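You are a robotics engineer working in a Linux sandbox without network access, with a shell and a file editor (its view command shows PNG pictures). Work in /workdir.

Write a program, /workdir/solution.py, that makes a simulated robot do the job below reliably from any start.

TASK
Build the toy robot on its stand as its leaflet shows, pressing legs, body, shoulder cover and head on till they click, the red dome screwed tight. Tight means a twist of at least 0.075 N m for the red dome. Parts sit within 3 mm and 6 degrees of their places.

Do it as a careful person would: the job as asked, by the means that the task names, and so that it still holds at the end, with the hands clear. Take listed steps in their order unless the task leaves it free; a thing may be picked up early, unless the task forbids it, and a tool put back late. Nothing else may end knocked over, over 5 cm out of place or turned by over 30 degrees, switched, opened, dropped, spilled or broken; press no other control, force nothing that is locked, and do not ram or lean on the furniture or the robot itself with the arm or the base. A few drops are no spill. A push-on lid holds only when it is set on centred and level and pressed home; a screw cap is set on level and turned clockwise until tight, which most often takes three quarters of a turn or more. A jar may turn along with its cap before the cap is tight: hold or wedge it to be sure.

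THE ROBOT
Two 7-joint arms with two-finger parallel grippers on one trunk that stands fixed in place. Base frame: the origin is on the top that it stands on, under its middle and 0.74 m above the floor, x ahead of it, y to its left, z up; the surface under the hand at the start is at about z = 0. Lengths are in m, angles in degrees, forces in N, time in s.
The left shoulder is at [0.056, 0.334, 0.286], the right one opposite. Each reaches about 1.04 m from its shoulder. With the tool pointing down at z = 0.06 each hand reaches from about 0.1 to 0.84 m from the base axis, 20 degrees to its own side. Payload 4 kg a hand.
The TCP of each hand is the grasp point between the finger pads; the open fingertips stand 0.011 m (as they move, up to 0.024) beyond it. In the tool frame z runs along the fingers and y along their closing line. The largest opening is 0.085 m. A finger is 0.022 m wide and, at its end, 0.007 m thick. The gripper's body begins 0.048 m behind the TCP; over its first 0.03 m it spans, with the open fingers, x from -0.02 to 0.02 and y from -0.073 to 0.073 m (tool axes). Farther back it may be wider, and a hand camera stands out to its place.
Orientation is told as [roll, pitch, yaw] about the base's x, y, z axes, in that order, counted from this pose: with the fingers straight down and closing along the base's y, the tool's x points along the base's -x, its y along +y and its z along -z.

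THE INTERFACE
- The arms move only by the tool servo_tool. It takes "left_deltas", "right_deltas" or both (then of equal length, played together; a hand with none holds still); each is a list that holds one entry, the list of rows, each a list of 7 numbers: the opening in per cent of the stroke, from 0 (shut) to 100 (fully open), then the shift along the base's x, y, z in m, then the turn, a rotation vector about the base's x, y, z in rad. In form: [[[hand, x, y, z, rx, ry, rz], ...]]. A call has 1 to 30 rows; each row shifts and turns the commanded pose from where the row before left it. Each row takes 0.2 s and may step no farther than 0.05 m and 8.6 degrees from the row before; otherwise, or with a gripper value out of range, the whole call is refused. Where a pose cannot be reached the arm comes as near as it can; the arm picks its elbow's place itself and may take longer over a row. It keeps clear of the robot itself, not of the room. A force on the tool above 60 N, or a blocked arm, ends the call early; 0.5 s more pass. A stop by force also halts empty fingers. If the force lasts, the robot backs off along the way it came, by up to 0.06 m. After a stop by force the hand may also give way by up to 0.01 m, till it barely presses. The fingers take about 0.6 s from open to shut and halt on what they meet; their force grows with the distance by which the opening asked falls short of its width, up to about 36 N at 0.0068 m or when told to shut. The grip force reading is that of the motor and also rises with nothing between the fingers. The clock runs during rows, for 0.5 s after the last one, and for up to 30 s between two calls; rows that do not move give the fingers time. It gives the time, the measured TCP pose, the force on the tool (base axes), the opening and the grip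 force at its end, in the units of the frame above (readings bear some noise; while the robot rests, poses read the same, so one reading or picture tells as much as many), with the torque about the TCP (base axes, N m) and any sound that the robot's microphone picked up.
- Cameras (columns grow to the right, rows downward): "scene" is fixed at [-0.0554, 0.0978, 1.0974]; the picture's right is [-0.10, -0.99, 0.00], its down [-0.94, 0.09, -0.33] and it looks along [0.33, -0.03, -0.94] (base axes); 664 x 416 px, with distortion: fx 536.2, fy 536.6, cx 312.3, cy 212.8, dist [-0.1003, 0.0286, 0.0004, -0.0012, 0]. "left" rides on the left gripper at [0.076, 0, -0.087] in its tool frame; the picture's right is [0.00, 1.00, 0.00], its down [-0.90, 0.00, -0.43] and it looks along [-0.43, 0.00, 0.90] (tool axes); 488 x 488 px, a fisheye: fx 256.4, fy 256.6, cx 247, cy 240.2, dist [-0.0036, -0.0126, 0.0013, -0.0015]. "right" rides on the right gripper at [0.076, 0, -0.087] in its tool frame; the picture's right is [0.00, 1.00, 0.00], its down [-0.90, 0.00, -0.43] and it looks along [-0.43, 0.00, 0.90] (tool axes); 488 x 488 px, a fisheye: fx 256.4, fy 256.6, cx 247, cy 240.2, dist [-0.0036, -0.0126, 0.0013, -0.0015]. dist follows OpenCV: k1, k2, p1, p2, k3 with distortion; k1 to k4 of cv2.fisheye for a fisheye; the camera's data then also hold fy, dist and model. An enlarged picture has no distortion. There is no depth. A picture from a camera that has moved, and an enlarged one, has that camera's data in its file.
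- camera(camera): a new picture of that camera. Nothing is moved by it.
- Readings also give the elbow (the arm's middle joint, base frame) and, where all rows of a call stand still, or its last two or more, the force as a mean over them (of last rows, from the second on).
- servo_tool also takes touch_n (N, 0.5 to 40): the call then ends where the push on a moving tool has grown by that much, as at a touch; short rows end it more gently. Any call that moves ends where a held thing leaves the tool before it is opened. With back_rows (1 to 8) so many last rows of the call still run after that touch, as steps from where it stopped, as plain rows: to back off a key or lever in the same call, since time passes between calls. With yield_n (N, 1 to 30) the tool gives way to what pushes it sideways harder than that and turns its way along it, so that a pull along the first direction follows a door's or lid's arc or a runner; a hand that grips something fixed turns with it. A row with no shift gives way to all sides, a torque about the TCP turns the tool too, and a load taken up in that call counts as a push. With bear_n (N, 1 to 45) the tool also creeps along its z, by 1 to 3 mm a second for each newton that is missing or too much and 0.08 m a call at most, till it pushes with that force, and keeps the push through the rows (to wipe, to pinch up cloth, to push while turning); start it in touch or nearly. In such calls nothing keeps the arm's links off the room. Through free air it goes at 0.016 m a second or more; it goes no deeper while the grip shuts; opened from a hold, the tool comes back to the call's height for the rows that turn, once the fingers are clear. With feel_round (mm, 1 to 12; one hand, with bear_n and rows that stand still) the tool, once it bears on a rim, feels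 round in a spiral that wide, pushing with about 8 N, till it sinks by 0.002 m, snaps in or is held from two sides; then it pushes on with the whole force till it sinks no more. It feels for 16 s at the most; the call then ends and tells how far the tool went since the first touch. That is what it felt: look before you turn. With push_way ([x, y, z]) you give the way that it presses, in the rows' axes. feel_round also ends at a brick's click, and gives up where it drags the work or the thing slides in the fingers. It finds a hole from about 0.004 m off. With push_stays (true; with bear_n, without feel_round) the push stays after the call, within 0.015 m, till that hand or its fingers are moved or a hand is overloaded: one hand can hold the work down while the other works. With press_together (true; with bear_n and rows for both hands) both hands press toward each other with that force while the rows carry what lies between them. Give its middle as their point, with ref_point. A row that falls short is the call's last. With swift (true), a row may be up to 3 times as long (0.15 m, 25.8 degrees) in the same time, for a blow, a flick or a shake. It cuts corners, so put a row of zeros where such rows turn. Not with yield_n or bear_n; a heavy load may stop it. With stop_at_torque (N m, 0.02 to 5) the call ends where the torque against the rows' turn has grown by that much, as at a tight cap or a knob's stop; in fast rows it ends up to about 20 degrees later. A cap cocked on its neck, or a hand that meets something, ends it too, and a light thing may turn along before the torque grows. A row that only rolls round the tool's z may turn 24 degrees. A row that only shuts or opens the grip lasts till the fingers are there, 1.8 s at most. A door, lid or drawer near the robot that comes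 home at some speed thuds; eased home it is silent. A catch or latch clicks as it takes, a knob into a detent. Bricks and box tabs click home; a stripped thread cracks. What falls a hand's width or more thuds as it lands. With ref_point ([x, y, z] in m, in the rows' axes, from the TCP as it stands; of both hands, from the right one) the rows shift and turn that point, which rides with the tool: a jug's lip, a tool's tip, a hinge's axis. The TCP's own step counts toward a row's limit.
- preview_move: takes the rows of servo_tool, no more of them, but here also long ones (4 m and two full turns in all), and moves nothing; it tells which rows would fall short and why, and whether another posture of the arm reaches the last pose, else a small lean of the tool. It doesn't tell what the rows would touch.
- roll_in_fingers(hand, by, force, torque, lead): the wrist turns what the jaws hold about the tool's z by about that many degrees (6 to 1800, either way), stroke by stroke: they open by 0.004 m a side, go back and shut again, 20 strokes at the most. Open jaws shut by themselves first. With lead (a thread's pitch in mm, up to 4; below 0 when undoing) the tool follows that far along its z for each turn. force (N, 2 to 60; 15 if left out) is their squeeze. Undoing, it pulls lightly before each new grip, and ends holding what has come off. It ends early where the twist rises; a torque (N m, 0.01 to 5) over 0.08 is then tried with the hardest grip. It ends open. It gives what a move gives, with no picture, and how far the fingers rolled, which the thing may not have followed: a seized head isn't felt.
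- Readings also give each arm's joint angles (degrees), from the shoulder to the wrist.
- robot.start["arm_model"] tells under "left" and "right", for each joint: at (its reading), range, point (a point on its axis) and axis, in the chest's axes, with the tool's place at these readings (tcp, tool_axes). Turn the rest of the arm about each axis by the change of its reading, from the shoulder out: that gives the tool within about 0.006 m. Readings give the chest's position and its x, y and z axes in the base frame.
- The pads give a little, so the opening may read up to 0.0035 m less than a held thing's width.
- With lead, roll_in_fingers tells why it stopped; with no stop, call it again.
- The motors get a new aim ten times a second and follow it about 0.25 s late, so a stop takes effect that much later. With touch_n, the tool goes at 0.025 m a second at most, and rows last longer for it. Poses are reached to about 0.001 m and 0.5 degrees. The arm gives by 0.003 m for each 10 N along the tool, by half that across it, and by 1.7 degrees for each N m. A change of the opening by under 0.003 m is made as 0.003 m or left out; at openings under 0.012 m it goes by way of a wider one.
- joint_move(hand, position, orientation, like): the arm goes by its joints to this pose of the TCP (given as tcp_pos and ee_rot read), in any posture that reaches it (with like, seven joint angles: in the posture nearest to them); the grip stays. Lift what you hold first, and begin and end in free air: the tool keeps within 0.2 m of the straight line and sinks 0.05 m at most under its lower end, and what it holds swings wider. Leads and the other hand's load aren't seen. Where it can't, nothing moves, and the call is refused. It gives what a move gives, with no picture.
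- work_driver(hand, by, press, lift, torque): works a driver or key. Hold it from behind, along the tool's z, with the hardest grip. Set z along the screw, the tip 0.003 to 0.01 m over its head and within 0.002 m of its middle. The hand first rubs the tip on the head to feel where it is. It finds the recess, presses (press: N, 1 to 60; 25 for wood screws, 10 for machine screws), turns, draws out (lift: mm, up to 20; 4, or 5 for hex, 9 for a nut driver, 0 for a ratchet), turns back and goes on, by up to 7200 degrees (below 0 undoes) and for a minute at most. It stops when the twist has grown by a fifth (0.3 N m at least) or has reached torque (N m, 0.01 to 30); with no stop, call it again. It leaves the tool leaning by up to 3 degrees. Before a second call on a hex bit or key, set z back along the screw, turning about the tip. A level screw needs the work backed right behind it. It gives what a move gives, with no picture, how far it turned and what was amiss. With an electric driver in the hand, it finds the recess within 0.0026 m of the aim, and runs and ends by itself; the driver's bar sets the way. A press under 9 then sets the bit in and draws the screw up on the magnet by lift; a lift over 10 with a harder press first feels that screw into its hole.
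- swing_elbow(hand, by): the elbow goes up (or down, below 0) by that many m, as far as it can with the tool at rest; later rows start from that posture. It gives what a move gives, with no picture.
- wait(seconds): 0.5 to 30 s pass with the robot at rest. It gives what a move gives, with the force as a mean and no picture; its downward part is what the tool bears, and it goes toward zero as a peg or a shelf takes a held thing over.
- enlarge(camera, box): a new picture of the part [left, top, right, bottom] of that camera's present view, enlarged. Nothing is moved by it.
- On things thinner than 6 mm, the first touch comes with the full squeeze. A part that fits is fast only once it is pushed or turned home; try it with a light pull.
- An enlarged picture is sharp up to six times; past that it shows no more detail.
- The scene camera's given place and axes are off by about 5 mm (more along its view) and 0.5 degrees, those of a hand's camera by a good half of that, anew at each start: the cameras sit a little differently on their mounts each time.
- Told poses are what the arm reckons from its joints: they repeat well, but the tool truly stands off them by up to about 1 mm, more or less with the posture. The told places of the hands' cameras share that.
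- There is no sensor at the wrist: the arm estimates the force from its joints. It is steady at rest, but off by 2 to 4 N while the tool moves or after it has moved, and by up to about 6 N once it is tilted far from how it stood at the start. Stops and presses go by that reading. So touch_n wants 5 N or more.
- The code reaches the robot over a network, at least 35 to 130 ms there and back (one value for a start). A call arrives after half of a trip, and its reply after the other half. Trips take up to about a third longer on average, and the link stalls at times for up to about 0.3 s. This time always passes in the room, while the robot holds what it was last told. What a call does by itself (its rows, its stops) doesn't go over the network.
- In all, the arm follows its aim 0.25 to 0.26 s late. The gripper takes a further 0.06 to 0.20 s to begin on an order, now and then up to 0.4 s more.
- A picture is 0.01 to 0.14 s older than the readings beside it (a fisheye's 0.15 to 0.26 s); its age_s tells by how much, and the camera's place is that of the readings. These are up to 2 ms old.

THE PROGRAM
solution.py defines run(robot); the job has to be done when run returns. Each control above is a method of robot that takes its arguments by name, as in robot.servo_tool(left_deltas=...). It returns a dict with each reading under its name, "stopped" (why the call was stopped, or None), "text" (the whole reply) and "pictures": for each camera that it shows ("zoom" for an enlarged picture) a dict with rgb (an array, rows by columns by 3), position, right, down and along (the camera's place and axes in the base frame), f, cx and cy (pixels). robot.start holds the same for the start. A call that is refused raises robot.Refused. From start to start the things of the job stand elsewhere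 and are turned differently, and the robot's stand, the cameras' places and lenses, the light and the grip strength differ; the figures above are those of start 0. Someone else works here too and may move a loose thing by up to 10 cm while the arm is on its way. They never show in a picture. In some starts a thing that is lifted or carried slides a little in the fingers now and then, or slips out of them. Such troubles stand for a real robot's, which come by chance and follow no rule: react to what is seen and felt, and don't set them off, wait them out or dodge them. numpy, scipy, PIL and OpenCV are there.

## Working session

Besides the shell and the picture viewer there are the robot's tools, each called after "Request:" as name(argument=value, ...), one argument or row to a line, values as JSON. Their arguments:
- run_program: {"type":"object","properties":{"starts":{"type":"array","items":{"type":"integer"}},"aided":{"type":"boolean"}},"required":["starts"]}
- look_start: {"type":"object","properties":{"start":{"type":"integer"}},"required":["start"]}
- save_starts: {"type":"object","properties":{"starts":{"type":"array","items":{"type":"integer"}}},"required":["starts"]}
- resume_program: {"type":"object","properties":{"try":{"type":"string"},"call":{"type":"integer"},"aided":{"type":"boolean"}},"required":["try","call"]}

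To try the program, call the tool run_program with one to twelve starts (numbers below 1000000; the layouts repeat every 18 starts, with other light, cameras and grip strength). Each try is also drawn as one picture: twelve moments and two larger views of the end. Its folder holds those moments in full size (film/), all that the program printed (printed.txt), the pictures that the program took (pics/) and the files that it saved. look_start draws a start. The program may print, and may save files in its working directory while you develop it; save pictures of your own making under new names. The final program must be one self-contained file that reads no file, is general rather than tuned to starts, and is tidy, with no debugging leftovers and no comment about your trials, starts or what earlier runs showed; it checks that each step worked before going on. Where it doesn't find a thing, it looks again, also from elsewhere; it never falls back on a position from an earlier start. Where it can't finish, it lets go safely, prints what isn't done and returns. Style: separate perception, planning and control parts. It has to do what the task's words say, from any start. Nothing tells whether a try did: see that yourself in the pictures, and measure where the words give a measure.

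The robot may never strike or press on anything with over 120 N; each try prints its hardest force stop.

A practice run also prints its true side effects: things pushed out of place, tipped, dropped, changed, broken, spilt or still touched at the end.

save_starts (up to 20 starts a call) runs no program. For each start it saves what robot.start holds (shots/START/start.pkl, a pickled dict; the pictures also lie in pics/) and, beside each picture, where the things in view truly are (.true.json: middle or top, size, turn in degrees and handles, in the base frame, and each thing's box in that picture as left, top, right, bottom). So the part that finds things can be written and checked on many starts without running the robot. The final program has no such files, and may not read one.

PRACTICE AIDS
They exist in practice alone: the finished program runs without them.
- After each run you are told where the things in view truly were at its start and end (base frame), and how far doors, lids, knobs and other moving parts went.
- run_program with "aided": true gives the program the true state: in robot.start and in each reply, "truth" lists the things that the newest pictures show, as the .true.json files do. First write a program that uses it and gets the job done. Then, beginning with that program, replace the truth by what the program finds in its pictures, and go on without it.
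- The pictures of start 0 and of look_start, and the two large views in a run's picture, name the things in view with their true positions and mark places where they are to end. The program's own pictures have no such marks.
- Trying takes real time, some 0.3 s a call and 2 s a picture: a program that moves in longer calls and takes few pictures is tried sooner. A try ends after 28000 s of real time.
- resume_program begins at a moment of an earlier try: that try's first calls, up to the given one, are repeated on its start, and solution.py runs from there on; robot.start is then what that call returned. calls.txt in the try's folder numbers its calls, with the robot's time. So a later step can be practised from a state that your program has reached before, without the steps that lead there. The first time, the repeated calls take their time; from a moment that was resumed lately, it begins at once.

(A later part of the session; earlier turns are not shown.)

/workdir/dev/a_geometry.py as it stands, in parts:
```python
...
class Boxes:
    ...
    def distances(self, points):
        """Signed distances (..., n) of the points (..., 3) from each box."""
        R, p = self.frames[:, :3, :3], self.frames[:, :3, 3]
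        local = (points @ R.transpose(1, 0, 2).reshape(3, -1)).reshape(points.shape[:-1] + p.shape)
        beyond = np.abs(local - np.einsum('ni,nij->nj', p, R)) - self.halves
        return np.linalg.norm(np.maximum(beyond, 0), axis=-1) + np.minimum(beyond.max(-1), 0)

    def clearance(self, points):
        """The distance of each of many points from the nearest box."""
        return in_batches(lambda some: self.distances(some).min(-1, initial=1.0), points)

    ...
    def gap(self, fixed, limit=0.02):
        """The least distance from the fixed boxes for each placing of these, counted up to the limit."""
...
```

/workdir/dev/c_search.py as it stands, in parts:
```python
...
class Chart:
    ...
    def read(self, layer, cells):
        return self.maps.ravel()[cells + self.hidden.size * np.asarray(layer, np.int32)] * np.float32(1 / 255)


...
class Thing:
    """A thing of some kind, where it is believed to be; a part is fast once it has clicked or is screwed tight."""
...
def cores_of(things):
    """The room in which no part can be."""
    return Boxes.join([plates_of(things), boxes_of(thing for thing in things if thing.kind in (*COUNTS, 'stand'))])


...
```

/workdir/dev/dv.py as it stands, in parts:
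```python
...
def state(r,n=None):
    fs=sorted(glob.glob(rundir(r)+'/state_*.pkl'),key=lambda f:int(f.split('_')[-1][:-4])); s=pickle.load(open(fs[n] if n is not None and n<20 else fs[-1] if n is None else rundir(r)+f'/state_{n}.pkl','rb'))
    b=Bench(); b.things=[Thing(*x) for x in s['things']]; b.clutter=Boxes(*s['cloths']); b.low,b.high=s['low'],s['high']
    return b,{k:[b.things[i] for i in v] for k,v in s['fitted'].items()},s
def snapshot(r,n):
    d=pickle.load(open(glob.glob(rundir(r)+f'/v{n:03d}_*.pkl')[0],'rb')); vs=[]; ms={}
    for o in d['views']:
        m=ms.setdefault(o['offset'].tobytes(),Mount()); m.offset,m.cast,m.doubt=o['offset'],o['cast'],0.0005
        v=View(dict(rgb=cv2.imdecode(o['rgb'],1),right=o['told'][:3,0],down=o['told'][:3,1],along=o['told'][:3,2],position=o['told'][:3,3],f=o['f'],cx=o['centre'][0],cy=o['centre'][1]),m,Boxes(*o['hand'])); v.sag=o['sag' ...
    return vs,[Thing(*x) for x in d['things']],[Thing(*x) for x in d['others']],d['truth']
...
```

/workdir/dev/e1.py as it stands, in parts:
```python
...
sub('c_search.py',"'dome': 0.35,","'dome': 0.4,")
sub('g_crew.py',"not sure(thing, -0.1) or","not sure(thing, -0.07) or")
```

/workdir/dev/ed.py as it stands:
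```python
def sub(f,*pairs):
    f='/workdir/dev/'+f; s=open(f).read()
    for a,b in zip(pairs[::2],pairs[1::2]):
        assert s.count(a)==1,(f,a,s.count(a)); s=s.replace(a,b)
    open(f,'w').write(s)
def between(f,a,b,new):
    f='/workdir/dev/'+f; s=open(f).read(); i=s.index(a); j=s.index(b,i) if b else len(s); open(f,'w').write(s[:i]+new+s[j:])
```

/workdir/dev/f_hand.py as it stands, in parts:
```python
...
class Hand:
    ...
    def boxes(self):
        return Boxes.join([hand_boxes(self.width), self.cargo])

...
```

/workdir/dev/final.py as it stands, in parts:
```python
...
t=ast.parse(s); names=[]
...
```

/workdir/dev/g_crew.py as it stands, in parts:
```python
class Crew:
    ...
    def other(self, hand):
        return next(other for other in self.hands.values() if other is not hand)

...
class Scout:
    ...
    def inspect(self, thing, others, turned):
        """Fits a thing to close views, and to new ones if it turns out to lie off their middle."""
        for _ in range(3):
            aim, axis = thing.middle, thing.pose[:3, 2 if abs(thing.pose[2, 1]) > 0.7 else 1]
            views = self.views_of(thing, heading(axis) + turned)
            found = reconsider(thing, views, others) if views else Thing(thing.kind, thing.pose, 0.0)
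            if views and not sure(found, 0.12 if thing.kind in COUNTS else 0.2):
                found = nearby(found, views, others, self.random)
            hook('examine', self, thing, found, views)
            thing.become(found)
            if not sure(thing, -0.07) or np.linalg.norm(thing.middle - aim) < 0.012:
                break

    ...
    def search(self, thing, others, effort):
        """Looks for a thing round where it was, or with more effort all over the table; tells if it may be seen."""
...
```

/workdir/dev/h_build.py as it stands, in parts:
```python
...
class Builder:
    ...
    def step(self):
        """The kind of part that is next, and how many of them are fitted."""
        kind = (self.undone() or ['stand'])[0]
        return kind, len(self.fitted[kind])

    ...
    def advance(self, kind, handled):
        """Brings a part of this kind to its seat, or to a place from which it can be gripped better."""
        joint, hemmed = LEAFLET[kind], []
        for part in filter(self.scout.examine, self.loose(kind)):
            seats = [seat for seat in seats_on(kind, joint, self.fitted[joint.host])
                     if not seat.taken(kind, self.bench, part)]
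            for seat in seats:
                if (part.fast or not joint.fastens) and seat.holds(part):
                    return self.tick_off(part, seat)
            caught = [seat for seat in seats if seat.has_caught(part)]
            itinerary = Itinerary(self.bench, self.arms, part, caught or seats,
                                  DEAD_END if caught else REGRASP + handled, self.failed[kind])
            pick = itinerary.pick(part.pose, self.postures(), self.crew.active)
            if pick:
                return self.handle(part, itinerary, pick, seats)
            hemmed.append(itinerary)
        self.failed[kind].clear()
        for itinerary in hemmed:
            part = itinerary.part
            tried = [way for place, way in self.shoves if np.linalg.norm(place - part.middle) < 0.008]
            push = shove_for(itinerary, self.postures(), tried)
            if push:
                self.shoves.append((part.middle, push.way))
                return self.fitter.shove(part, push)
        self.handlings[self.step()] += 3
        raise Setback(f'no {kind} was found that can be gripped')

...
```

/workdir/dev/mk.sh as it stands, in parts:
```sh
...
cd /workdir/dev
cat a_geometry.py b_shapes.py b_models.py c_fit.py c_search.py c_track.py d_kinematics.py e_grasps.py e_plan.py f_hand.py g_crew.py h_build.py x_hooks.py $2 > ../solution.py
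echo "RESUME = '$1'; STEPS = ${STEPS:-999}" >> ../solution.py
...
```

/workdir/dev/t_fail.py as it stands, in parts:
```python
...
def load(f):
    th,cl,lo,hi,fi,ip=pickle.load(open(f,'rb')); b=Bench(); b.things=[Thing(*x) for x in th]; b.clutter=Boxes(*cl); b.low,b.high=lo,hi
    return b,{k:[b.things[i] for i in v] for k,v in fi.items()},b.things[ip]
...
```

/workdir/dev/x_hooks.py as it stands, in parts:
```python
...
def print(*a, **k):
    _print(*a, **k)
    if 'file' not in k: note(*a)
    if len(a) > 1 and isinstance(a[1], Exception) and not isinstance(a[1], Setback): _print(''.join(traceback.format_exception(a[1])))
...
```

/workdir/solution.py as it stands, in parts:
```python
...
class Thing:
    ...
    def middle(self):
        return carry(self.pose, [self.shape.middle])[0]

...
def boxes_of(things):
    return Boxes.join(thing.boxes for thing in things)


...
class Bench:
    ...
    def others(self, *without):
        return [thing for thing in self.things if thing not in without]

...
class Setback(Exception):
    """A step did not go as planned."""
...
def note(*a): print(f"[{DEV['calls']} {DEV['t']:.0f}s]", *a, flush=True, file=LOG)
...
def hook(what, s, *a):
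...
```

```bash
cd /workdir/dev; python3 dv.py 050_start255 325,327,329,332 4 420; cat c_search.py; grep -n "SURE" -A6 c_fit.py c_track.py b_models.py | head -40
```

```text
# ======================================================================================================================
# Perception: the search for a shape's pose
# ======================================================================================================================

CHART_F, BEARINGS, UNKNOWN = 360.0, 8, 0.3
SURE = {'battery': 0.38, 'antenna': 0.33, 'dome': 0.4, 'toy': 0.27, 'post board': 0.33, 'slot board': 0.33}


def ramp(value, low, high):
    return np.clip((value - low) / (high - low), 0, 1)


def colour_maps(rgb):
    """For each colour, how well each pixel of a picture without colour cast agrees with it."""
    r, g, b = np.moveaxis(rgb, -1, 0)
    across, up = r - (g + b) / 2, 0.866 * (g - b)
    hue, light = np.degrees(np.arctan2(up, across)), rgb.max(-1)
    strength = np.hypot(across, up) / (light + 20)

    def band(middle, width):
        return ramp(np.abs((hue - middle + 180) % 360 - 180), width + 8, width)

    plain = ramp(strength, 0.3, 0.15)
    dull = np.maximum(plain, 0.8 * band(110, 45) * ramp(light, 110, 70))
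    yellow = np.maximum(band(50, 10) * ramp(strength, 0.35, 0.55),
                        0.7 * band(48, 8) * ramp(strength, 0.12, 0.2) * ramp(light, 160, 200))
    return np.array([band(0, 14) * ramp(strength, 0.12, 0.3), band(215, 25) * ramp(strength, 0.1, 0.25),
                     yellow, band(108, 50) * ramp(strength, 0.08, 0.2) * ramp(light, 12, 26), dull,
                     dull * ramp(light, 150, 100), band(36, 10) * ramp(strength, 0.15, 0.28),
                     np.full(hue.shape, 0.7)], np.float32)


def disc(radius):
    return cv2.getStructuringElement(cv2.MORPH_ELLIPSE, (2 * int(radius) + 1,) * 2)


def cloth_map(colours, millimetre):
    """The red and yellow patches that are too broad for any part; a millimetre is so many pixels."""
    found = []
    for colour in (RED, YELLOW):
        mask = cv2.morphologyEx(np.uint8(colours[colour] > 0.72), cv2.MORPH_CLOSE, disc(4 * millimetre))
        core = np.uint8(cv2.distanceTransform(mask, cv2.DIST_L2, 3) > 28 * millimetre)
        found.append(mask * (cv2.distanceTransform(1 - core, cv2.DIST_L2, 3) < 70 * millimetre))
        labels = cv2.connectedComponents(found[-1])[1]
        found[-1] = np.isin(labels, labels[core > 0])
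    return np.any(found, 0)


class Chart:
    """A view at a coarse scale, as maps of colours and of the nearness to edges of each bearing."""

    def __init__(self, view):
        scale = CHART_F / view.f
        rgb = cv2.resize(view.rgb, None, fx=scale, fy=scale, interpolation=cv2.INTER_AREA).astype(np.float32)
        self.centre, self.size = np.float32((view.centre + 0.5) * scale - 0.5), np.array(rgb.shape[1::-1])
        tones = tones_of(rgb, 0.6)
        across, down = (cv2.Sobel(tones, -1, *order, scale=0.25) for order in ((1, 0), (0, 1)))
        steps = [np.linalg.norm(np.cos(a) * down - np.sin(a) * across, axis=2)
                 for a in np.arange(BEARINGS) * np.pi / BEARINGS]
        edges = []
        for k, step in enumerate(steps):
            step = np.maximum(step - 1.2 * steps[k - BEARINGS // 2] - 0.015, 0)
            step *= ramp(step / (cv2.dilate(step, np.ones((3, 3))) + 1e-6), 0.5, 0.9)
            near = step = step / (step + 0.06)
            for share in (0.8, 0.55, 0.3, 0.12):
                step = cv2.dilate(step, np.uint8([[0, 1, 0], [1, 1, 1], [0, 1, 0]]))
                near = np.maximum(near, share * step)
            edges.append(near)
        edges = np.maximum(np.array(edges) - 0.5 * np.min(edges, 0), 0)
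        self.hidden = np.pad(np.zeros(self.size[::-1] - 2, np.uint8), 1, constant_values=1)
        self.hidden |= self.covered(view, view.hand)
        colours = colour_maps(cv2.GaussianBlur(rgb, (0, 0), 0.6) / view.mount.cast)
        layers = *edges, *colours, cloth_map(colours, MM * CHART_F / view.eye[2])
        self.maps = np.array([np.uint8(255 * np.where(self.hidden, UNKNOWN, layer)) for layer in layers])

    def covered(self, view, boxes):
        """The cells that the boxes cover."""
        mask = np.zeros(self.size[::-1], np.uint8)
        pixels = (view.project(boxes.corners())[0] + 0.5) * CHART_F / view.f
        for corners in np.clip(pixels, -5000, 5000).astype(np.int32).reshape(-1, 8, 2):
            cv2.fillConvexPoly(mask, cv2.convexHull(corners), 1)
        return mask

    def cells(self, plane):
        """The cells of points of the image plane."""
        u = np.clip(plane[..., 0] * CHART_F + (self.centre[0] + 0.5), 0, self.size[0] - 1).astype(np.int32)
        v = np.clip(plane[..., 1] * CHART_F + (self.centre[1] + 0.5), 0, self.size[1] - 1).astype(np.int32)
        return v * int(self.size[0]) + u

    def read(self, layer, cells):
        return self.maps.ravel()[cells + self.hidden.size * np.asarray(layer, np.int32)] * np.float32(1 / 255)


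def cells_of(view, points):
    """The cells of the view's chart on which points fall, and which of them the view shows."""
    cells = view.chart.cells((view.project(points)[0] - view.centre) / view.f)
    return cells, view.chart.hidden.ravel()[cells] == 0


class Sketches:
    """A few edge points and patches of a shape for each way of looking at it."""

    COUNT, EDGES, PATCHES = 150, 64, 20

    def __init__(self, shape):
        height, bearing = np.linspace(-1, 1, self.COUNT), np.arange(self.COUNT) * np.pi * (3 - np.sqrt(5))
        ways = np.c_[np.sqrt(1 - height ** 2)[:, None] * np.c_[np.cos(bearing), np.sin(bearing)], height]
        rows, self.ways = [], np.float32(ways.T)
        for way in ways:
            eye = shape.middle + 0.35 * way
            index, places, out = shape.silhouette(eye)
            tangents = shape.edges['tangent'][index]
            edges = self.spread(np.linalg.norm(np.cross(tangents, way), axis=1) * (0.6 + 0.4 * out.any(1)), self.EDGES)
            index, square = shape.facing(eye)
            patches = index[self.spread(square, self.PATCHES)] if len(index) else np.zeros(self.PATCHES, int)
            rows.append((places[edges], tangents[edges], shape.patches['place'][patches],
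                         shape.patches['colour'][patches]))
        self.places, self.tangents, self.patches, self.colours = (np.float32(column) for column in zip(*rows))

    @staticmethod
    def spread(weights, count):
        """Picks by weight in such an order that the first few are spread evenly, too."""
        shares = (0.3 + np.arange(count) * (np.sqrt(5) - 1) / 2) % 1
        return np.searchsorted(np.cumsum(weights), shares * weights.sum())


sketches_of = functools.cache(Sketches)


def resemblance(shape, T, views, detail=1.0, most=4):
    """How well the shape at each of the poses agrees with the edges and colours in its nearest views."""
    sketches, centres = sketches_of(shape), carry(T, [shape.middle])[:, 0]
    distances = np.array([np.where(cells_of(view, centres)[1], np.linalg.norm(centres - view.eye, axis=1), np.inf)
                          for view in views])
    used = np.isfinite(distances) & (distances <= np.sort(distances, 0)[min(most, len(views)) - 1])
    edges, patches = int(detail * Sketches.EDGES), int(detail * Sketches.PATCHES)
    total = np.zeros(len(T))
    for view, chosen in zip(views, used):
        for rows in np.array_split(np.nonzero(chosen)[0], chosen.sum() // 2000 + 1):
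            seen = np.float32(inverse(view.camera) @ T[rows])
            R, p = np.ascontiguousarray(seen[:, :3, :3].transpose(0, 2, 1)), seen[:, None, :3, 3]
            aspect = ((-(R * p).sum(2) - np.float32(shape.middle)) @ sketches.ways).argmax(1)
            points, tangents = sketches.places[aspect, :edges] @ R + p, sketches.tangents[aspect, :edges] @ R
            plane = points[..., :2] / points[..., 2:]
            along = tangents[..., :2] - plane * tangents[..., 2:]
            bearing = np.rint(np.arctan2(along[..., 1], along[..., 0]) * (BEARINGS / np.pi)).astype(np.int32) % BEARINGS
            points = sketches.patches[aspect, :patches] @ R + p
            colours = view.chart.read(BEARINGS + sketches.colours[aspect, :patches],
                                      view.chart.cells(points[..., :2] / points[..., 2:]))
            total[rows] += view.chart.read(bearing, view.chart.cells(plane)).mean(1) * (0.25 + 0.75 * colours.mean(1))
    return (total + 0.1) / (used.sum(0) + 0.5)


def jiggled(shape, T, shift, degrees, random, level=False):
    """The poses, each shifted and turned about the shape's middle at random; level ones stay level."""
    centres = carry(T, [shape.middle])[..., 0, :]
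    size = random.uniform(0.15, 1.3, centres.shape[:-1] + (2,))
    R = rot(random.normal(size=centres.shape) * np.radians(degrees) * size[..., :1] * (EZ if level else 1))
    moved = centres + random.normal(size=centres.shape) * shift * size[..., 1:] * (1 - EZ if level else 1)
    return pose(R, moved - (R @ centres[..., None])[..., 0]) @ T


def anneal(shape, T, rate, random, level, rounds=10, tries=20):
    """Lets each pose climb to the best rating near it; gives the poses and ratings, the best first."""
    rows = np.arange(len(T))
    for shift in np.geomspace(0.004, 0.0009, rounds):
        variants = np.repeat(T[:, None], tries, 1)
        variants[:, 1:] = jiggled(shape, variants[:, 1:], shift, np.degrees(2.4 * shift / shape.size), random, level)
        ratings = rate(variants.reshape(-1, 4, 4)).reshape(len(T), tries)
        T, best = variants[rows, ratings.argmax(1)], ratings.max(1)
    order = np.argsort(-best)
    return T[order], best[order]


def apart(shape, T, others):
    """How far the shape at the pose T is from lying as at each of the other poses (m)."""
    probes = np.array([shape.low, shape.high, (shape.low[0], shape.high[1], shape.high[2])])
    if not shape.turns:
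        probes = probes * EZ
    mine = carry(T @ shape.likenesses(360), probes)
    return np.linalg.norm(carry(others, probes)[..., None, :, :] - mine, axis=-1).max(-1).min(-1)


def distinct(shape, T, count, gap, crowd):
    """The first poses that differ by the gap, with at most a crowd of them on one spot."""
    centres, kept = carry(T, [shape.middle])[:, 0], []
    left = np.ones(len(T), bool)
    while left.any() and len(kept) < count:
        kept.append(left.argmax())
        near = np.linalg.norm(centres - centres[kept[-1]], axis=1) < 0.35 * shape.size
        if near[kept].sum() < crowd:
            near[near] = apart(shape, T[kept[-1]], T[near]) < gap
        left &= ~near
    return T[kept]


def lookalikes(shape, T):
    """The poses in which the shape's main piece fills about the same room."""
    main = shape.pieces[0]
    pivot = shape.middle if main.circular else main.centre
    turns = Rotation.create_group('O').as_matrix()
    turns = turns[(np.abs(np.log(np.abs(turns) @ main.half / main.half)) < 0.15).all(1)]
    return distinct(shape, T @ pose(turns, pivot - turns @ pivot), 8, 0.003, 8)


def edges_found(shape, T, view, blockers):
    """How many of the shape's edge points the view shows where they should be, and how many it should show."""
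    outline = Outline(shape, T, view, blockers)
    return (outline.match(view.mount.doubt)[1] @ outline.weight, outline.weight.sum()) if len(outline) > 3 else (0, 0)


def evidence(shape, T, views, blockers):
    """The share of the expected edges and colours that the views show, and the sum of what speaks for the pose."""
    edges, coloured, faces = np.zeros(2), 0.0, 0.0
    for view in views:
        counts, (index, square) = edges_found(shape, T, view, blockers), shape.facing(carry(inverse(T), [view.eye])[0])
        edges += counts
        if counts[1] and len(index):
            points = carry(T, shape.patches['place'][index])
            cells, shown = cells_of(view, points)
            square = square * (shown & ~view.blocked(points, blockers))
            coloured += view.chart.read(BEARINGS + shape.patches['colour'][index], cells) @ square
            faces += square.sum()
    share = edges[0] / (edges[1] + 8) * (0.25 + 0.75 * (coloured + 0.5) / (faces + 0.5))
    return share, (edges[0] - 0.3 * edges[1] - 2.0 * (faces - coloured)) * shape.step


class Thing:
    """A thing of some kind, where it is believed to be; a part is fast once it has clicked or is screwed tight."""

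    def __init__(self, kind, T, share=1.0):
        self.kind, self.shape, self.pose, self.share, self.fast = kind, SHAPES[kind], T, share, False

    @property
    def boxes(self):
        return self.shape.boxes.at(self.pose)

    @property
    def middle(self):
        return carry(self.pose, [self.shape.middle])[0]

    @property
    def hull(self):
        return carry(self.pose, self.shape.hull)

    def become(self, found):
        self.pose, self.share = found.pose, found.share


def sure(thing, margin=0.0):
    return thing.share > SURE.get(thing.kind, 0.45) + margin


def boxes_of(things):
    return Boxes.join(thing.boxes for thing in things)


def lattice(low, high, pitch):
    """Points on the table between two corners."""
    x, y = np.meshgrid(np.arange(low[0], high[0], pitch), np.arange(low[1], high[1], pitch))
    return np.stack([x, y, 0 * x], -1)


def top_heights(points, fixed):
    """The heights of the highest of the upright boxes over each point, or of the table."""
    tops = fixed.frames[:, 2, 3] + fixed.halves[:, 2]
    return in_batches(lambda some: np.max((fixed.grown(EZ).distances(some) < 0) * tops, -1, initial=0.0), points)


def tinted(views, points, colour):
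    """The share of the views that show this colour at each point."""
    total, count = np.zeros((2,) + points.shape[:-1])
    for view in views:
        cells, shown = cells_of(view, points)
        total, count = total + shown * view.chart.read(BEARINGS + colour, cells), count + shown
    return total / np.maximum(count, 1)


def busy(views, points, radius, known, past_cloths):
    """How clearly edges of crossing bearings, not those of the known boxes, lie within the radius of each point."""
    best = np.zeros(len(points))
    for view in views:
        chart, (cells, shown) = view.chart, cells_of(view, points)
        explained = chart.hidden | chart.covered(view, known) | (chart.maps[BEARINGS + CLOTH] > 127) * past_cloths
        layers = chart.maps[:BEARINGS] * (1 - cv2.dilate(explained.astype(np.uint8), disc(4)))
        window = np.ones((2 * int(radius * CHART_F / view.eye[2]) + 1,) * 2)
        near = np.array([cv2.dilate(cv2.blur(layer, (5, 5)), window) for layer in layers])
        best = np.maximum(best, shown * np.minimum(near, np.roll(near, BEARINGS // 2, 0)).max(0).ravel()[cells] / 255)
    return best


def plates_of(things):
    """The boards without their holders."""
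    return Boxes.join(SHAPES['board'].boxes.at(thing.pose) for thing in things if thing.kind.endswith('board'))


def solids_of(things):
    """All boxes but those of the boards' plates."""
    return Boxes.join(thing.boxes[int(thing.kind.endswith('board')):] for thing in things)


def cores_of(things):
    """The room in which no part can be."""
    return Boxes.join([plates_of(things), boxes_of(thing for thing in things if thing.kind in (*COUNTS, 'stand'))])


def level_guesses(kind, views, low, high, random):
    """Poses in which a furnishing of this kind could stand between two corners of the table."""
    spots, (rest, yaw, spread) = lattice(low, high, 0.008).reshape(-1, 3), FURNISHINGS[kind]
    offsets = 0.05 * (kind == 'toy') * turn(EZ, np.arange(0.0, 360, 60)) @ EX
    spots = spots[tinted(views, spots[:, None] + offsets, SHAPES[kind].pieces[0].colour).max(1) > 0.5]
    count = 60000 if len(spots) else 0
    return pose(turn(EZ, yaw + random.uniform(-spread, spread, count)), random.choice(spots, count)) @ rest


def upright_guesses(views, low, high, others, effort):
    """A round part standing at every spot where edges show."""
    spots = lattice(low, high, 0.002).reshape(-1, 3)
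    spots = spots + top_heights(spots, plates_of(others))[:, None] * EZ
    parts = boxes_of(other for other in others if other.kind in COUNTS)
    return pose(p=spots[busy(views, spots + 0.03 * EZ, 0.015, parts, effort == 1) > 0.25])


def loose_guesses(kind, views, low, high, others, random, effort):
    """Poses in which a part could lie, going by its colour; only a greater effort looks by and on other things."""
    shape, spots = SHAPES[kind], lattice(low, high, 0.004)
    colour, reach = shape.pieces[0].colour, 0.3 * shape.size * (kind == 'collar')
    likely = np.max([tinted(views, spots + (x, y, z), colour) for z in (0.015, 0.035)
                     for x, y in {(0, 0), (reach, 0), (0, reach)}], 0) > 0.3
    spots = spots[likely]
    known = others if effort == 1 else [other for other in others if other.shape.pieces[0].colour == colour]
    spots = spots[busy(views, spots + 0.015 * EZ, 0.35 * shape.size, solids_of(known), effort == 1) > 0.25]
    spots = spots[cores_of(known).clearance(spots + 0.015 * EZ) > 0]
    rests, margins = (np.array(column) for column in zip(*shape.rests))
    odds = (np.minimum(margins, 40) + 10) * np.where(rests[:, 2, 2] > 0.99, 3, 1)
    count = min(60000, 250 * len(spots))
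    floors = [top_heights(spots, boxes) for boxes in (plates_of(others), boxes_of(others))]
    x, y, floor, top = random.choice(np.c_[spots[:, :2], np.transpose(floors)], count).T
    spots = np.c_[np.c_[x, y] + random.uniform(-0.002, 0.002, (count, 2)), 0 * x]
    leans = rot(random.normal(size=(count, 3)) * (0.22, 0.22, 0) * (random.random((count, 1)) < 0.5))
    T = pose(turn(EZ, random.uniform(0, 360, count)) @ leans, spots) @ random.choice(rests, count, p=odds / odds.sum())
    floor = floor * np.where(angle(leans) > 4, random.random(count), 1)
    floor = np.where(random.random(count) < 0.3 * (effort > 1), top, floor)
    return shifted(T, (floor - shape.lowest(T))[:, None] * EZ)


def resting(kind):
    """What is known beforehand of the pose of a thing of this kind that is roughly placed."""
    return belief((0.01, 0.01, 1e-6), (1e-4, 1e-4, 10.0)) if kind in FURNISHINGS else belief(0.01, 15.0)


def plausibility(shape, T, views, detail=1.0, most=4):
    return resemblance(shape, T, views, detail, most) * ramp(shape.lowest(T), -0.012, -0.003)


def likeliest(shape, T, views, count, detail=0.3, most=1):
    """So many of the poses, the most plausible first."""
    return T[np.argsort(-plausibility(shape, T, views, detail, most))[:count]] if len(T) else T


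def best_fits(kind, T, views, others, random, count, chains, rivals=()):
    """Refines the likeliest of the poses; gives the best of them and of the rivals that overlap nothing else."""
    shape, level, blockers = SHAPES[kind], kind in FURNISHINGS, boxes_of(others)
    cores = plates_of(others) if level else cores_of(others)
    rate = functools.partial(plausibility, shape, views=views)

    def free(poses, boxes):
        return shape.boxes.at(poses).gap(boxes, 0.001) > -0.006

    T = likeliest(shape, likeliest(shape, T, views, 50 * chains), views, 15 * chains, 1.0, 4)
    T = distinct(shape, T[free(T, cores)], chains, 0.012, 10)
    if not len(T):
        return list(rivals)
    T = distinct(shape, anneal(shape, T, rate, random, level, 8, 14)[0], 3 * count + 3, 0.008, 3)
    if kind not in ('board', 'leaflet'):
        T = np.concatenate([lookalikes(shape, each) for each in T])
        T = T[T[:, 2, 2] > 0.99] if level else T
    fits = []
    T = distinct(shape, anneal(shape, T, rate, random, level)[0], 4 * count + 4, 0.004, 5)
    for each in [*T, *(rival.pose for rival in rivals)]:
        near = [view for view in views if cells_of(view, carry(each, shape.hull))[1].any()]
        each = fit(shape, each, near, blockers, 0.002, resting(kind))[0]
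        fits.append((evidence(shape, each, near, blockers), each))
    found = []
    for (share, _), each in sorted(fits, key=lambda entry: -entry[0][1]):
        if len(found) < count and free(each, Boxes.join([cores, boxes_of(found)])):
            found.append(Thing(kind, each, share))
    return found


def seek(kind, views, low, high, others, random, count=1):
    """Finds up to so many things of a kind between two corners of the table, trying harder if it is in doubt."""
    if kind in FURNISHINGS:
        return best_fits(kind, level_guesses(kind, views, low, high, random), views, others, random, count, 100)
    shape, sockets = SHAPES[kind], SOCKETS.get(kind, {})
    found = [Thing(kind, other.pose @ place, 0.0) for other in others for place in sockets.get(other.kind, ())]
    found = [thing for thing in found if np.all((low < thing.middle[:2]) & (thing.middle[:2] < high))]
    for effort in (1, 4):
        chains = 60 * effort + 30 * count
        T = [likeliest(shape, loose_guesses(kind, views, low, high, others, random, effort), views, 50 * chains)
             for _ in range(effort)]
        if not shape.turns:
            T.append(likeliest(shape, upright_guesses(views, low, high, others, effort), views, 50 * chains))
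        found = best_fits(kind, np.concatenate(T), views, others, random, count, chains, found)
        if sum(map(sure, found)) == count:
            break
    return found


def calibrate(things, views, spreads):
    """Moves the cameras on their mounts, and the things with them, until all views agree."""
    mounts, starts = list(dict.fromkeys(view.mount for view in views)), [thing.pose for thing in things]
    unknowns = mounts + views + things
    columns = dict(zip(unknowns, np.arange(6 * len(unknowns)).reshape(-1, 6)))
    for spread in spreads:
        normal, pull = np.zeros((6 * len(unknowns),) * 2), np.zeros(6 * len(unknowns))
        priors = ([(belief((0.0025, 0.0025, 0.005), 0.3), mount.offset, np.eye(4), np.zeros(3)) for mount in mounts]
                  + [(belief(0.0004, 0.05), view.sag, np.eye(4), np.zeros(3)) for view in views]
                  + [(resting(thing.kind), thing.pose, start, thing.middle) for thing, start in zip(things, starts)])
        for own, (prior, now, expected, centre) in zip(columns.values(), priors):
            normal[np.ix_(own, own)], pull[own] = prior, prior @ step_between(now, expected, centre)
        for thing in things:
            blockers = boxes_of(other for other in things if other is not thing)
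            for outline in (Outline(thing.shape, thing.pose, view, blockers) for view in views):
                if len(outline) > 3:
                    view, (rows, misses, _) = outline.view, outline.equations(spread, thing.middle)
                    R = view.camera[:3, :3]
                    lens = -np.c_[rows[:, :3] @ R, np.cross(outline.points - view.eye, rows[:, :3]) @ R]
                    rows, own = np.c_[lens, lens, rows], np.r_[columns[view.mount], columns[view], columns[thing]]
                    normal[np.ix_(own, own)] += rows.T @ rows
                    pull[own] += rows.T @ misses
        steps = dict(zip(unknowns, np.linalg.solve(normal, pull).reshape(-1, 6)))
        for mount in mounts:
            mount.offset, mount.doubt = mount.offset @ nudged(np.eye(4), steps[mount], np.zeros(3)), 0.0005
        for view in views:
            view.sag = view.sag @ nudged(np.eye(4), steps[view], np.zeros(3))
        for thing in things:
            thing.pose = nudged(thing.pose, steps[thing], thing.middle)


def find_boards(views, random):
    """The two boards with their holders; the cameras are calibrated on them."""
    def weight(board):
        return evidence(board.shape, board.pose, views, NOTHING)[1]

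    plates = seek('board', views, (0.15, -0.4), (0.45, 0.95), [], random, 2)
    calibrate(plates, views, np.geomspace(0.012, 0.0006, 12))
    options = [[max((Thing(kind, plate.pose @ flip) for flip in plate.shape.likenesses()), key=weight)
                for kind, plate in zip(('post board', 'slot board'), order)] for order in (plates, plates[::-1])]
    boards = max(options, key=lambda option: sum(map(weight, option)))
    calibrate(boards, views, np.geomspace(0.003, 0.0005, 5))
    return [board for board in boards if evidence(board.shape, board.pose, views, NOTHING)[0] > 0.3]


def find_cloths(views, low, high, things):
    """Upright boxes round the room that the cloths may take, going by their outlines in the views."""
    pitch = 0.012
    grid = lattice(np.subtract(low, 0.15), np.add(high, 0.15), pitch)
    spots, heights = grid.reshape(-1, 3), np.zeros(grid[..., 0].size)
    for z in np.arange(0.01, 0.075, 0.015):
        cloth = tinted(views, spots + z * EZ, CLOTH) > 0.6
        heights[cloth & (heights > z - 0.011) & (boxes_of(things).clearance(spots + z * EZ) > 0.006)] = z + 0.01
    inward = cv2.distanceTransform(np.uint8(heights > 0).reshape(grid.shape[:2]), cv2.DIST_L2, 3).ravel() * pitch
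    spots, heights = spots[heights > 0], np.minimum(heights, 0.008 + 0.6 * inward)[heights > 0]
    return Boxes(pose(p=spots + heights[:, None] * EZ / 2), np.c_[np.full((len(spots), 2), pitch / 2), heights / 2])
```

View /workdir/pics/m.png

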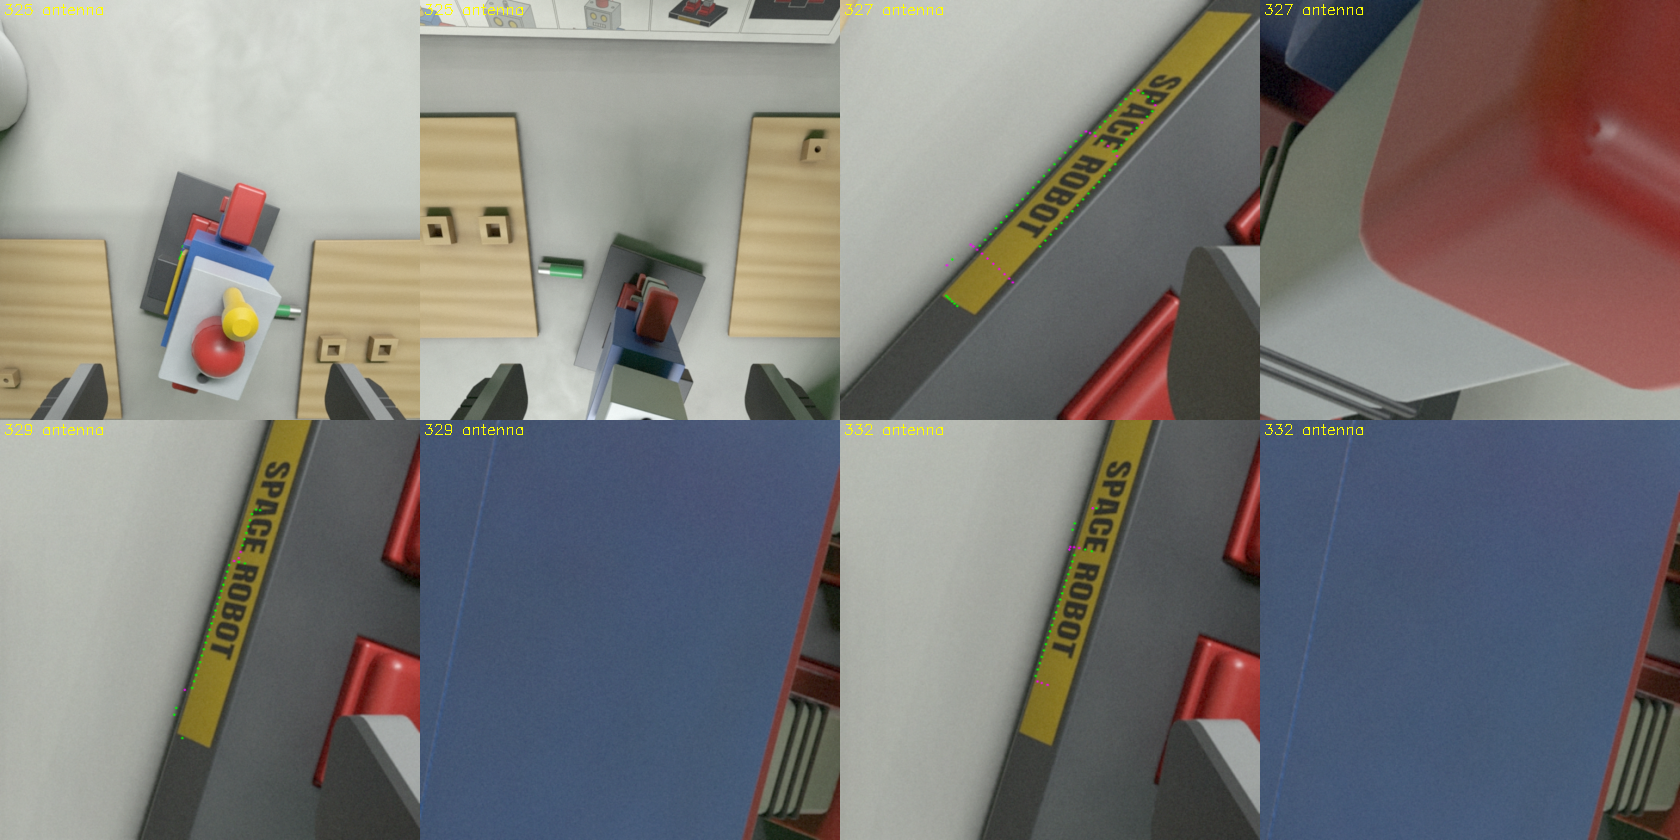

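```bash
cd /workdir/dev; cat > t_ghost.py <<'E'
exec(open('/workdir/dev/dv.py').read().split("if __na"+"me__")[0])
for n in (325,326,327,328,329,330,331,332):
    vs,ts,os_,_=snapshot('050_start255',n); t=ts[0]; c=cores_of(os_)
    print(n,(t.middle*1000).round(),'gap',(t.boxes.gap(c)*1000).round(1),'middle',(c.distances(t.middle).min()*1000).round(1))
import re,collections
worst=collections.defaultdict(list)
for r in sorted(glob.glob('/workdir/runs/04[689]_start*')):
    for f in glob.glob(r+'/v*_take.pkl'):
        d=pickle.load(open(f,'rb')); t=Thing(*d['things'][0]); c=cores_of([Thing(*x) for x in d['others']])
        worst[t.kind].append((round(float(t.boxes.gap(c))*1000,1),round(float(c.distances(t.middle).min())*1000,1),r[-3:],f.split('/')[-1][:4]))
for k,v in worst.items(): print(k,len(v),sorted(v)[:3],sorted(v,key=lambda x:x[1])[:2])
E
timeout 400 python3 t_ghost.py; cat c_track.py
```

```text
325 [235. 519.  27.] gap -3.9 middle 0.8
326 [227. 492.   7.] gap -9.1 middle -1.9
327 [226. 486.  15.] gap -5.2 middle 3.5
328 [226. 492.   7.] gap -10.4 middle -2.2
329 [228. 493.   7.] gap -10.2 middle -2.9
330 [221. 482.  24.] gap 5.1 middle 11.3
331 [227. 491.   8.] gap -10.0 middle -1.5
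332 [227. 493.   6.] gap -10.3 middle -3.4
leg 72 [(-1.0, 30.0, '251', 'v026'), (-0.7, 11.0, '244', 'v020'), (-0.6, 10.5, '254', 'v020')] [(-0.6, 10.5, '254', 'v020'), (-0.5, 10.6, '247', 'v021')]
body 41 [(-0.1, 25.7, '241', 'v056'), (-0.0, 26.1, '252', 'v052'), (0.3, 26.1, '259', 'v059')] [(0.4, 25.4, '239', 'v052'), (0.7, 25.4, '263', 'v048')]
arm 175 [(-0.6, 10.9, '248', 'v114'), (-0.4, 8.1, '250', 'v137'), (-0.4, 8.3, '254', 'v092')] [(0.0, 4.8, '238', 'v099'), (-0.4, 8.1, '250', 'v137')]
foot 56 [(-0.7, 11.7, '252', 'v004'), (-0.4, 11.9, '241', 'v012'), (-0.4, 12.0, '241', 'v004')] [(-0.7, 11.7, '252', 'v004'), (-0.4, 11.9, '241', 'v012')]
head 59 [(-12.7, 11.6, '241', 'v174'), (-12.6, 11.8, '262', 'v179'), (-12.5, 11.9, '256', 'v176')] [(-12.7, 11.6, '241', 'v174'), (-12.6, 11.8, '262', 'v179')]
dome 44 [(-5.1, 7.2, '247', 'v162'), (-5.1, 7.3, '248', 'v159'), (-4.8, 7.5, '255', 'v258')] [(-5.1, 7.2, '247', 'v162'), (-5.1, 7.3, '248', 'v159')]
cover 31 [(-0.5, 20.7, '248', 'v084'), (-0.4, 20.7, '241', 'v098'), (-0.2, 20.8, '259', 'v091')] [(-0.4, 20.7, '241', 'v098'), (-0.5, 20.7, '248', 'v084')]
collar 28 [(-1.5, 6.7, '259', 'v139'), (-1.4, 7.3, '241', 'v151'), (-0.5, 4.7, '263', 'v162')] [(-0.5, 4.7, '263', 'v162'), (-0.4, 4.9, '246', 'v176')]
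antenna 59 [(-0.3, 25.8, '243', 'v169'), (-0.1, 5.5, '255', 'v279'), (0.0, 26.1, '263', 'v214')] [(-0.1, 5.5, '255', 'v279'), (-0.3, 25.8, '243', 'v169')]
hip 27 [(0.0, 14.3, '259', 'v049'), (0.1, 14.1, '241', 'v046'), (0.4, 14.6, '242', 'v042')] [(0.1, 14.1, '241', 'v046'), (0.0, 14.3, '259', 'v049')]
battery 57 [(-0.2, 7.6, '262', 'v072'), (0.2, 25.2, '253', 'v067'), (0.2, 25.3, '241', 'v082')] [(-0.2, 7.6, '262', 'v072'), (1.2, 18.3, '251', 'v074')]
panel 51 [(-0.4, 8.8, '248', 'v076'), (-0.2, 10.6, '248', 'v071'), (0.0, 9.1, '251', 'v087')] [(-0.4, 8.8, '248', 'v076'), (0.0, 9.1, '251', 'v087')]


# ======================================================================================================================
# Perception: keeping track of things that have been found
# ======================================================================================================================

def refit(thing, views, others, prior, spread=0.002):
    """The thing where the views show it, near where it is believed to be; a narrow fit is less led by shadows."""
    blockers = boxes_of(others)
    poses = [fit(thing.shape, thing.pose, views, blockers, reach, prior)[0] for reach in sorted({spread, 0.001})]
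    return max((Thing(thing.kind, T, evidence(thing.shape, T, views, blockers)[0]) for T in poses),
               key=lambda option: option.share)


def levelled(thing):
    """The thing with its steepest axis set upright."""
    axis = thing.pose[:3, np.abs(thing.pose[2, :3]).argmax()]
    return Thing(thing.kind, nudged(thing.pose, np.r_[0, 0, 0, rotvec(align(axis, axis[2] * EZ))], thing.middle))


def reconsider(thing, views, others):
    """The best fit of the thing, of the poses that look like its own and of its own made level."""
    def weight(option):
        return evidence(option.shape, option.pose, views, boxes_of(others))[1]

    poses = lookalikes(thing.shape, thing.pose)
    poses = poses[poses[:, 2, 2] > 0.99] if thing.kind in FURNISHINGS else poses
    options = [refit(Thing(thing.kind, T), views, others, resting(thing.kind), 0.003) for T in poses]
    if thing.kind in COUNTS:
        options.append(refit(levelled(max(options, key=weight)), views, others, belief(0.01, (0.5, 0.5, 15)), 0.003))
    return max(options, key=weight)


def toy_on(stand, parts):
    """The stand with the parts that are built on it, as one thing."""
    SHAPES['toy'] = Shape(*[piece.moved(inverse(stand.pose) @ thing.pose) for thing in [stand, *parts]
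                            for piece in thing.shape.pieces], step=3.0)
    return Thing('toy', stand.pose)


def nearby(thing, views, others, random):
    """The best fit of the thing within a few centimetres."""
    T = jiggled(thing.shape, np.repeat(thing.pose[None], 40000, 0), 0.01, 20, random, thing.kind in FURNISHINGS)
    fits = [reconsider(found, views, others) for found in best_fits(thing.kind, T, views, others, random, 1, 60)]
    return max([thing, *fits], key=lambda option: option.share)


def showing(things, view, others):
    """The share of the things' edges that a view shows just where they are believed to be, and their number."""
    found, expected = np.sum([edges_found(thing.shape, thing.pose, view, boxes_of(others)) for thing in things], 0)
    return found / (expected + 8), found


class Imprint:
    """The edges of a held thing just where one view showed them; later views are compared with that."""

    def __init__(self, thing, tool, view, others):
        self.kind, self.shape, self.others = thing.kind, thing.shape, others
        self.edges, self.middle = thing.shape.edges, thing.shape.middle
        self.first = refit(thing, [view], others, held_belief(tool, thing.middle - view.eye, 0.03), 0.001)
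        outline = Outline(thing.shape, self.first.pose, view, boxes_of(others))
        (miss, quality), across = outline.match(0.0007), unit(outline.pulls()) @ thing.pose[:3, :3]
        columns = outline.index, outline.local + miss[:, None] * across, outline.outward[:, None] * across
        self.points = [column[quality > 0.25] for column in columns]

    def __len__(self):
        return len(self.points[0])

    def silhouette(self, _eye):
        return self.points

    def recurring(self, T, view):
        """The thing at the pose T, with the share of the edges that a view shows again there."""
        outline = Outline(self, T, view, boxes_of(self.others))
        found = (outline.match(0.00015)[1] > 0.12) @ outline.weight if len(outline) > 3 else 0.0
        return Thing(self.kind, T, found / (max(outline.weight.sum(), 0.5 * len(self)) + 1))

    def slides(self, T, tool, view):
        """The poses that suit the view best, of those that a slide and a turn between the pads would give."""
        axes, centre = tool[:3, :3], tool[:3, 3]
        shifts = np.stack(np.meshgrid(np.arange(-15, 16), 0, np.arange(-15, 16)), -1).reshape(-1, 3) * MM @ axes.T
        R = turn(axes[:, 1], np.arange(-39.0, 40, 3))[:, None]
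        T = pose(R, centre + shifts - R @ centre).reshape(-1, 4, 4) @ T
        return distinct(self.shape, T[np.argsort(-resemblance(self.shape, T, [view]))[:400]], 10, 0.002, 10)

    def follow(self, T, tool, view):
        """The thing as a view shows it; the farther that is from the pose T, the better it has to suit."""
        def worth(option):
            turned, moved = angle(inverse(T) @ option.pose), apart(self.shape, T, option.pose)
            return option.share - min(0.025 * turned, 0.08) - min(10 * moved, 0.08)

        def fitted(start, spread, degrees, deep=0.05 * MM):
            prior = held_belief(tool, carry(T, [self.middle])[0] - view.eye, degrees, deep)
            return self.recurring(fit(self, start, [view], boxes_of(self.others), spread, prior)[0], view)

        near = max(self.recurring(T, view), fitted(T, 0.001, 0.03), fitted(T, 0.002, 0.03), key=worth)
        near = max(near, fitted(near.pose, 0.002, 2.0), key=worth)
        starts = self.slides(T, tool, view) if worth(near) < 0.68 and len(self) > 35 else []
        far = [fitted(start, 0.0012, 4.0, 0.003) for start in starts]
        note('follow', len(self), round(near.share, 2), np.round([option.share for option in far], 2))
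        return max([near, *(option for option in far if option.share > 0.72)], key=worth)


def held_belief(tool, sight, degrees, deep=0.05 * MM):
    """How a held thing may have moved: it turns about the closing line only, and one view shows little of its depth."""
    prior = belief(0.001, (min(degrees, 0.5), degrees, min(degrees, 0.5)), tool[:3, :3])
    prior[:3, :3] += np.outer(unit(sight), unit(sight)) * (1 / deep ** 2 - 1 / 0.001 ** 2)
    return prior
```

```bash
cd /workdir/dev; python3 - <<'E'
exec(open('ed.py').read())
sub('h_build.py',
'''        self.handlings[self.step()] += 3
        raise Setback(f'no {kind} was found''',
'''        for itinerary in hemmed:
            self.scout.search(itinerary.part, self.bench.others(itinerary.part), 1)
        self.handlings[self.step()] += 3
        raise Setback(f'no {kind} was found''')
sub('g_crew.py',
'''            hook('examine', self, thing, found, views)
''',
'''            if boxes_of(other for other in others if other.kind == 'stand').clearance(found.middle[None]) < 0:
                found.share = 0.0
            hook('examine', self, thing, found, views)
''')
E
grep -n "def clearance" -A6 a_geometry.py; grep -n "def join" -A6 a_geometry.py; grep -n "def distances" -A8 a_geometry.py; grep -n "def in_batches" -A6 *.py; cat final.py; python3 final.py; cd ..; python3 -m pyflakes solution.py; awk 'length>120' solution.py; wc -l solution.py
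cd dev; cat > t_tmp.py <<'E'
exec(open('/workdir/dev/dv.py').read().split("if __na"+"me__")[0])
for n in (326,327,329,324,286):
    vs,ts,os_,_=snapshot('050_start255',n); t=ts[0]
    print(n,boxes_of(o for o in os_ if o.kind=='stand').clearance(t.middle[None]), boxes_of(o for o in os_ if o.kind=='x').clearance(t.middle[None]))
b,fi,s=state('050_start255')
print([ (t.kind,(fi['stand'][0].boxes.clearance(t.middle[None])*1000).round(1)) for t in b.things])
E
python3 t_tmp.py
```

```text
136:    def clearance(self, points):
137-        """The distance of each of many points from the nearest box."""
138-        return in_batches(lambda some: self.distances(some).min(-1, initial=1.0), points)
139-
140-    def hide(self, points, eye):
141-        """Which of the points (n, 3) the boxes hide from an eye."""
142-        middle = points.mean(0)
108:    def join(groups):
109-        groups = list(groups) + [NOTHING]
110-        return Boxes(np.concatenate([g.frames for g in groups]), np.concatenate([g.halves for g in groups]))
111-
112-    def __getitem__(self, index):
113-        return Boxes(self.frames[index], self.halves[index])
114-
129:    def distances(self, points):
130-        """Signed distances (..., n) of the points (..., 3) from each box."""
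131-        R, p = self.frames[:, :3, :3], self.frames[:, :3, 3]
132-        local = (points @ R.transpose(1, 0, 2).reshape(3, -1)).reshape(points.shape[:-1] + p.shape)
133-        beyond = np.abs(local - np.einsum('ni,nij->nj', p, R)) - self.halves
134-        return np.linalg.norm(np.maximum(beyond, 0), axis=-1) + np.minimum(beyond.max(-1), 0)
135-
136-    def clearance(self, points):
137-        """The distance of each of many points from the nearest box."""
a_geometry.py:90:def in_batches(function, rows):
a_geometry.py-91-    """The function of many rows, worked out for a thousand at a time to spare memory."""
a_geometry.py-92-    return np.concatenate([function(some) for some in np.array_split(rows, len(rows) // 1000 + 1)])
a_geometry.py-93-
a_geometry.py-94-
a_geometry.py-95-class Boxes:
a_geometry.py-96-    """Oriented boxes: their poses (..., n, 4, 4) and half sizes (n, 3)."""
"""Writes ../solution.py without the development hooks."""
import re, ast
files='a_geometry b_shapes b_models c_fit c_search c_track d_kinematics e_grasps e_plan f_hand g_crew h_build'.split()
s=''.join(open(f'/workdir/dev/{f}.py').read() for f in files)
s=''.join(l for l in s.splitlines(True) if not re.match(r'\s*(note|hook)\(', l) and not l.rstrip().endswith('# dev'))
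ast.parse(s)
open('/workdir/solution.py','w').write(s)
for n,l in enumerate(s.splitlines(),1):
    if len(l)>120: print('LONG',n,len(l),l.strip()[:70])
t=ast.parse(s); names=[]
for node in ast.walk(t):
    if isinstance(node,(ast.FunctionDef,ast.ClassDef)): names.append(node.name)
    if isinstance(node,ast.Name) and isinstance(node.ctx,ast.Store): names.append(node.id)
    if isinstance(node,ast.Attribute) and isinstance(node.ctx,ast.Store): names.append(node.attr)
    if isinstance(node,ast.arg): names.append(node.arg)
print('ONCE',[n for n in set(names) if len(re.findall(r'\b'+n+r'\b',s))==1])
for f in ast.walk(t):
    if isinstance(f,ast.FunctionDef):
        loads={n.id for n in ast.walk(f) if isinstance(n,ast.Name) and isinstance(n.ctx,ast.Load)}
        un=[n.id for n in ast.walk(f) if isinstance(n,ast.Name) and isinstance(n.ctx,ast.Store) and n.id not in loads and n.id!='_']+[a.arg for a in f.args.args if a.arg not in loads and a.arg!='self' and a.arg[0]!='_']
        if un: print('UNUSED',f.name,un)
print(len(s.splitlines()),'lines')
ONCE ['_eye', '__getitem__']
2937 lines
2937 solution.py
326 [-0.] [1.]
327 [0.] [1.]
329 [-0.] [1.]
324 [0.22] [1.]
286 [0.12] [1.]
[('arm', array([99.2])), ('antenna', array([221.5])), ('antenna', array([-2.9])), ('dome', array([221.1])), ('head', array([191.2])), ('collar', array([164.])), ('arm', array([99.2])), ('cover', array([159.2])), ('panel', array([111.2])), ('battery', array([127.4])), ('battery', array([126.8])), ('body', array([111.])), ('hip', array([72.7])), ('leg', array([39.2])), ('leg', array([38.7])), ('foot', array([5.6])), ('foot', array([5.5])), ('post board', array([172.1])), ('slot board', array([210.3])), ('stand', array([-9.])), ('leaflet', array([283.4]))]
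python3.13: No module named pyflakes
```

```bash
cd /workdir; cp solution.py final_v2.py; grep -c "note(\|hook(\|open(" solution.py
```

```text
0
```

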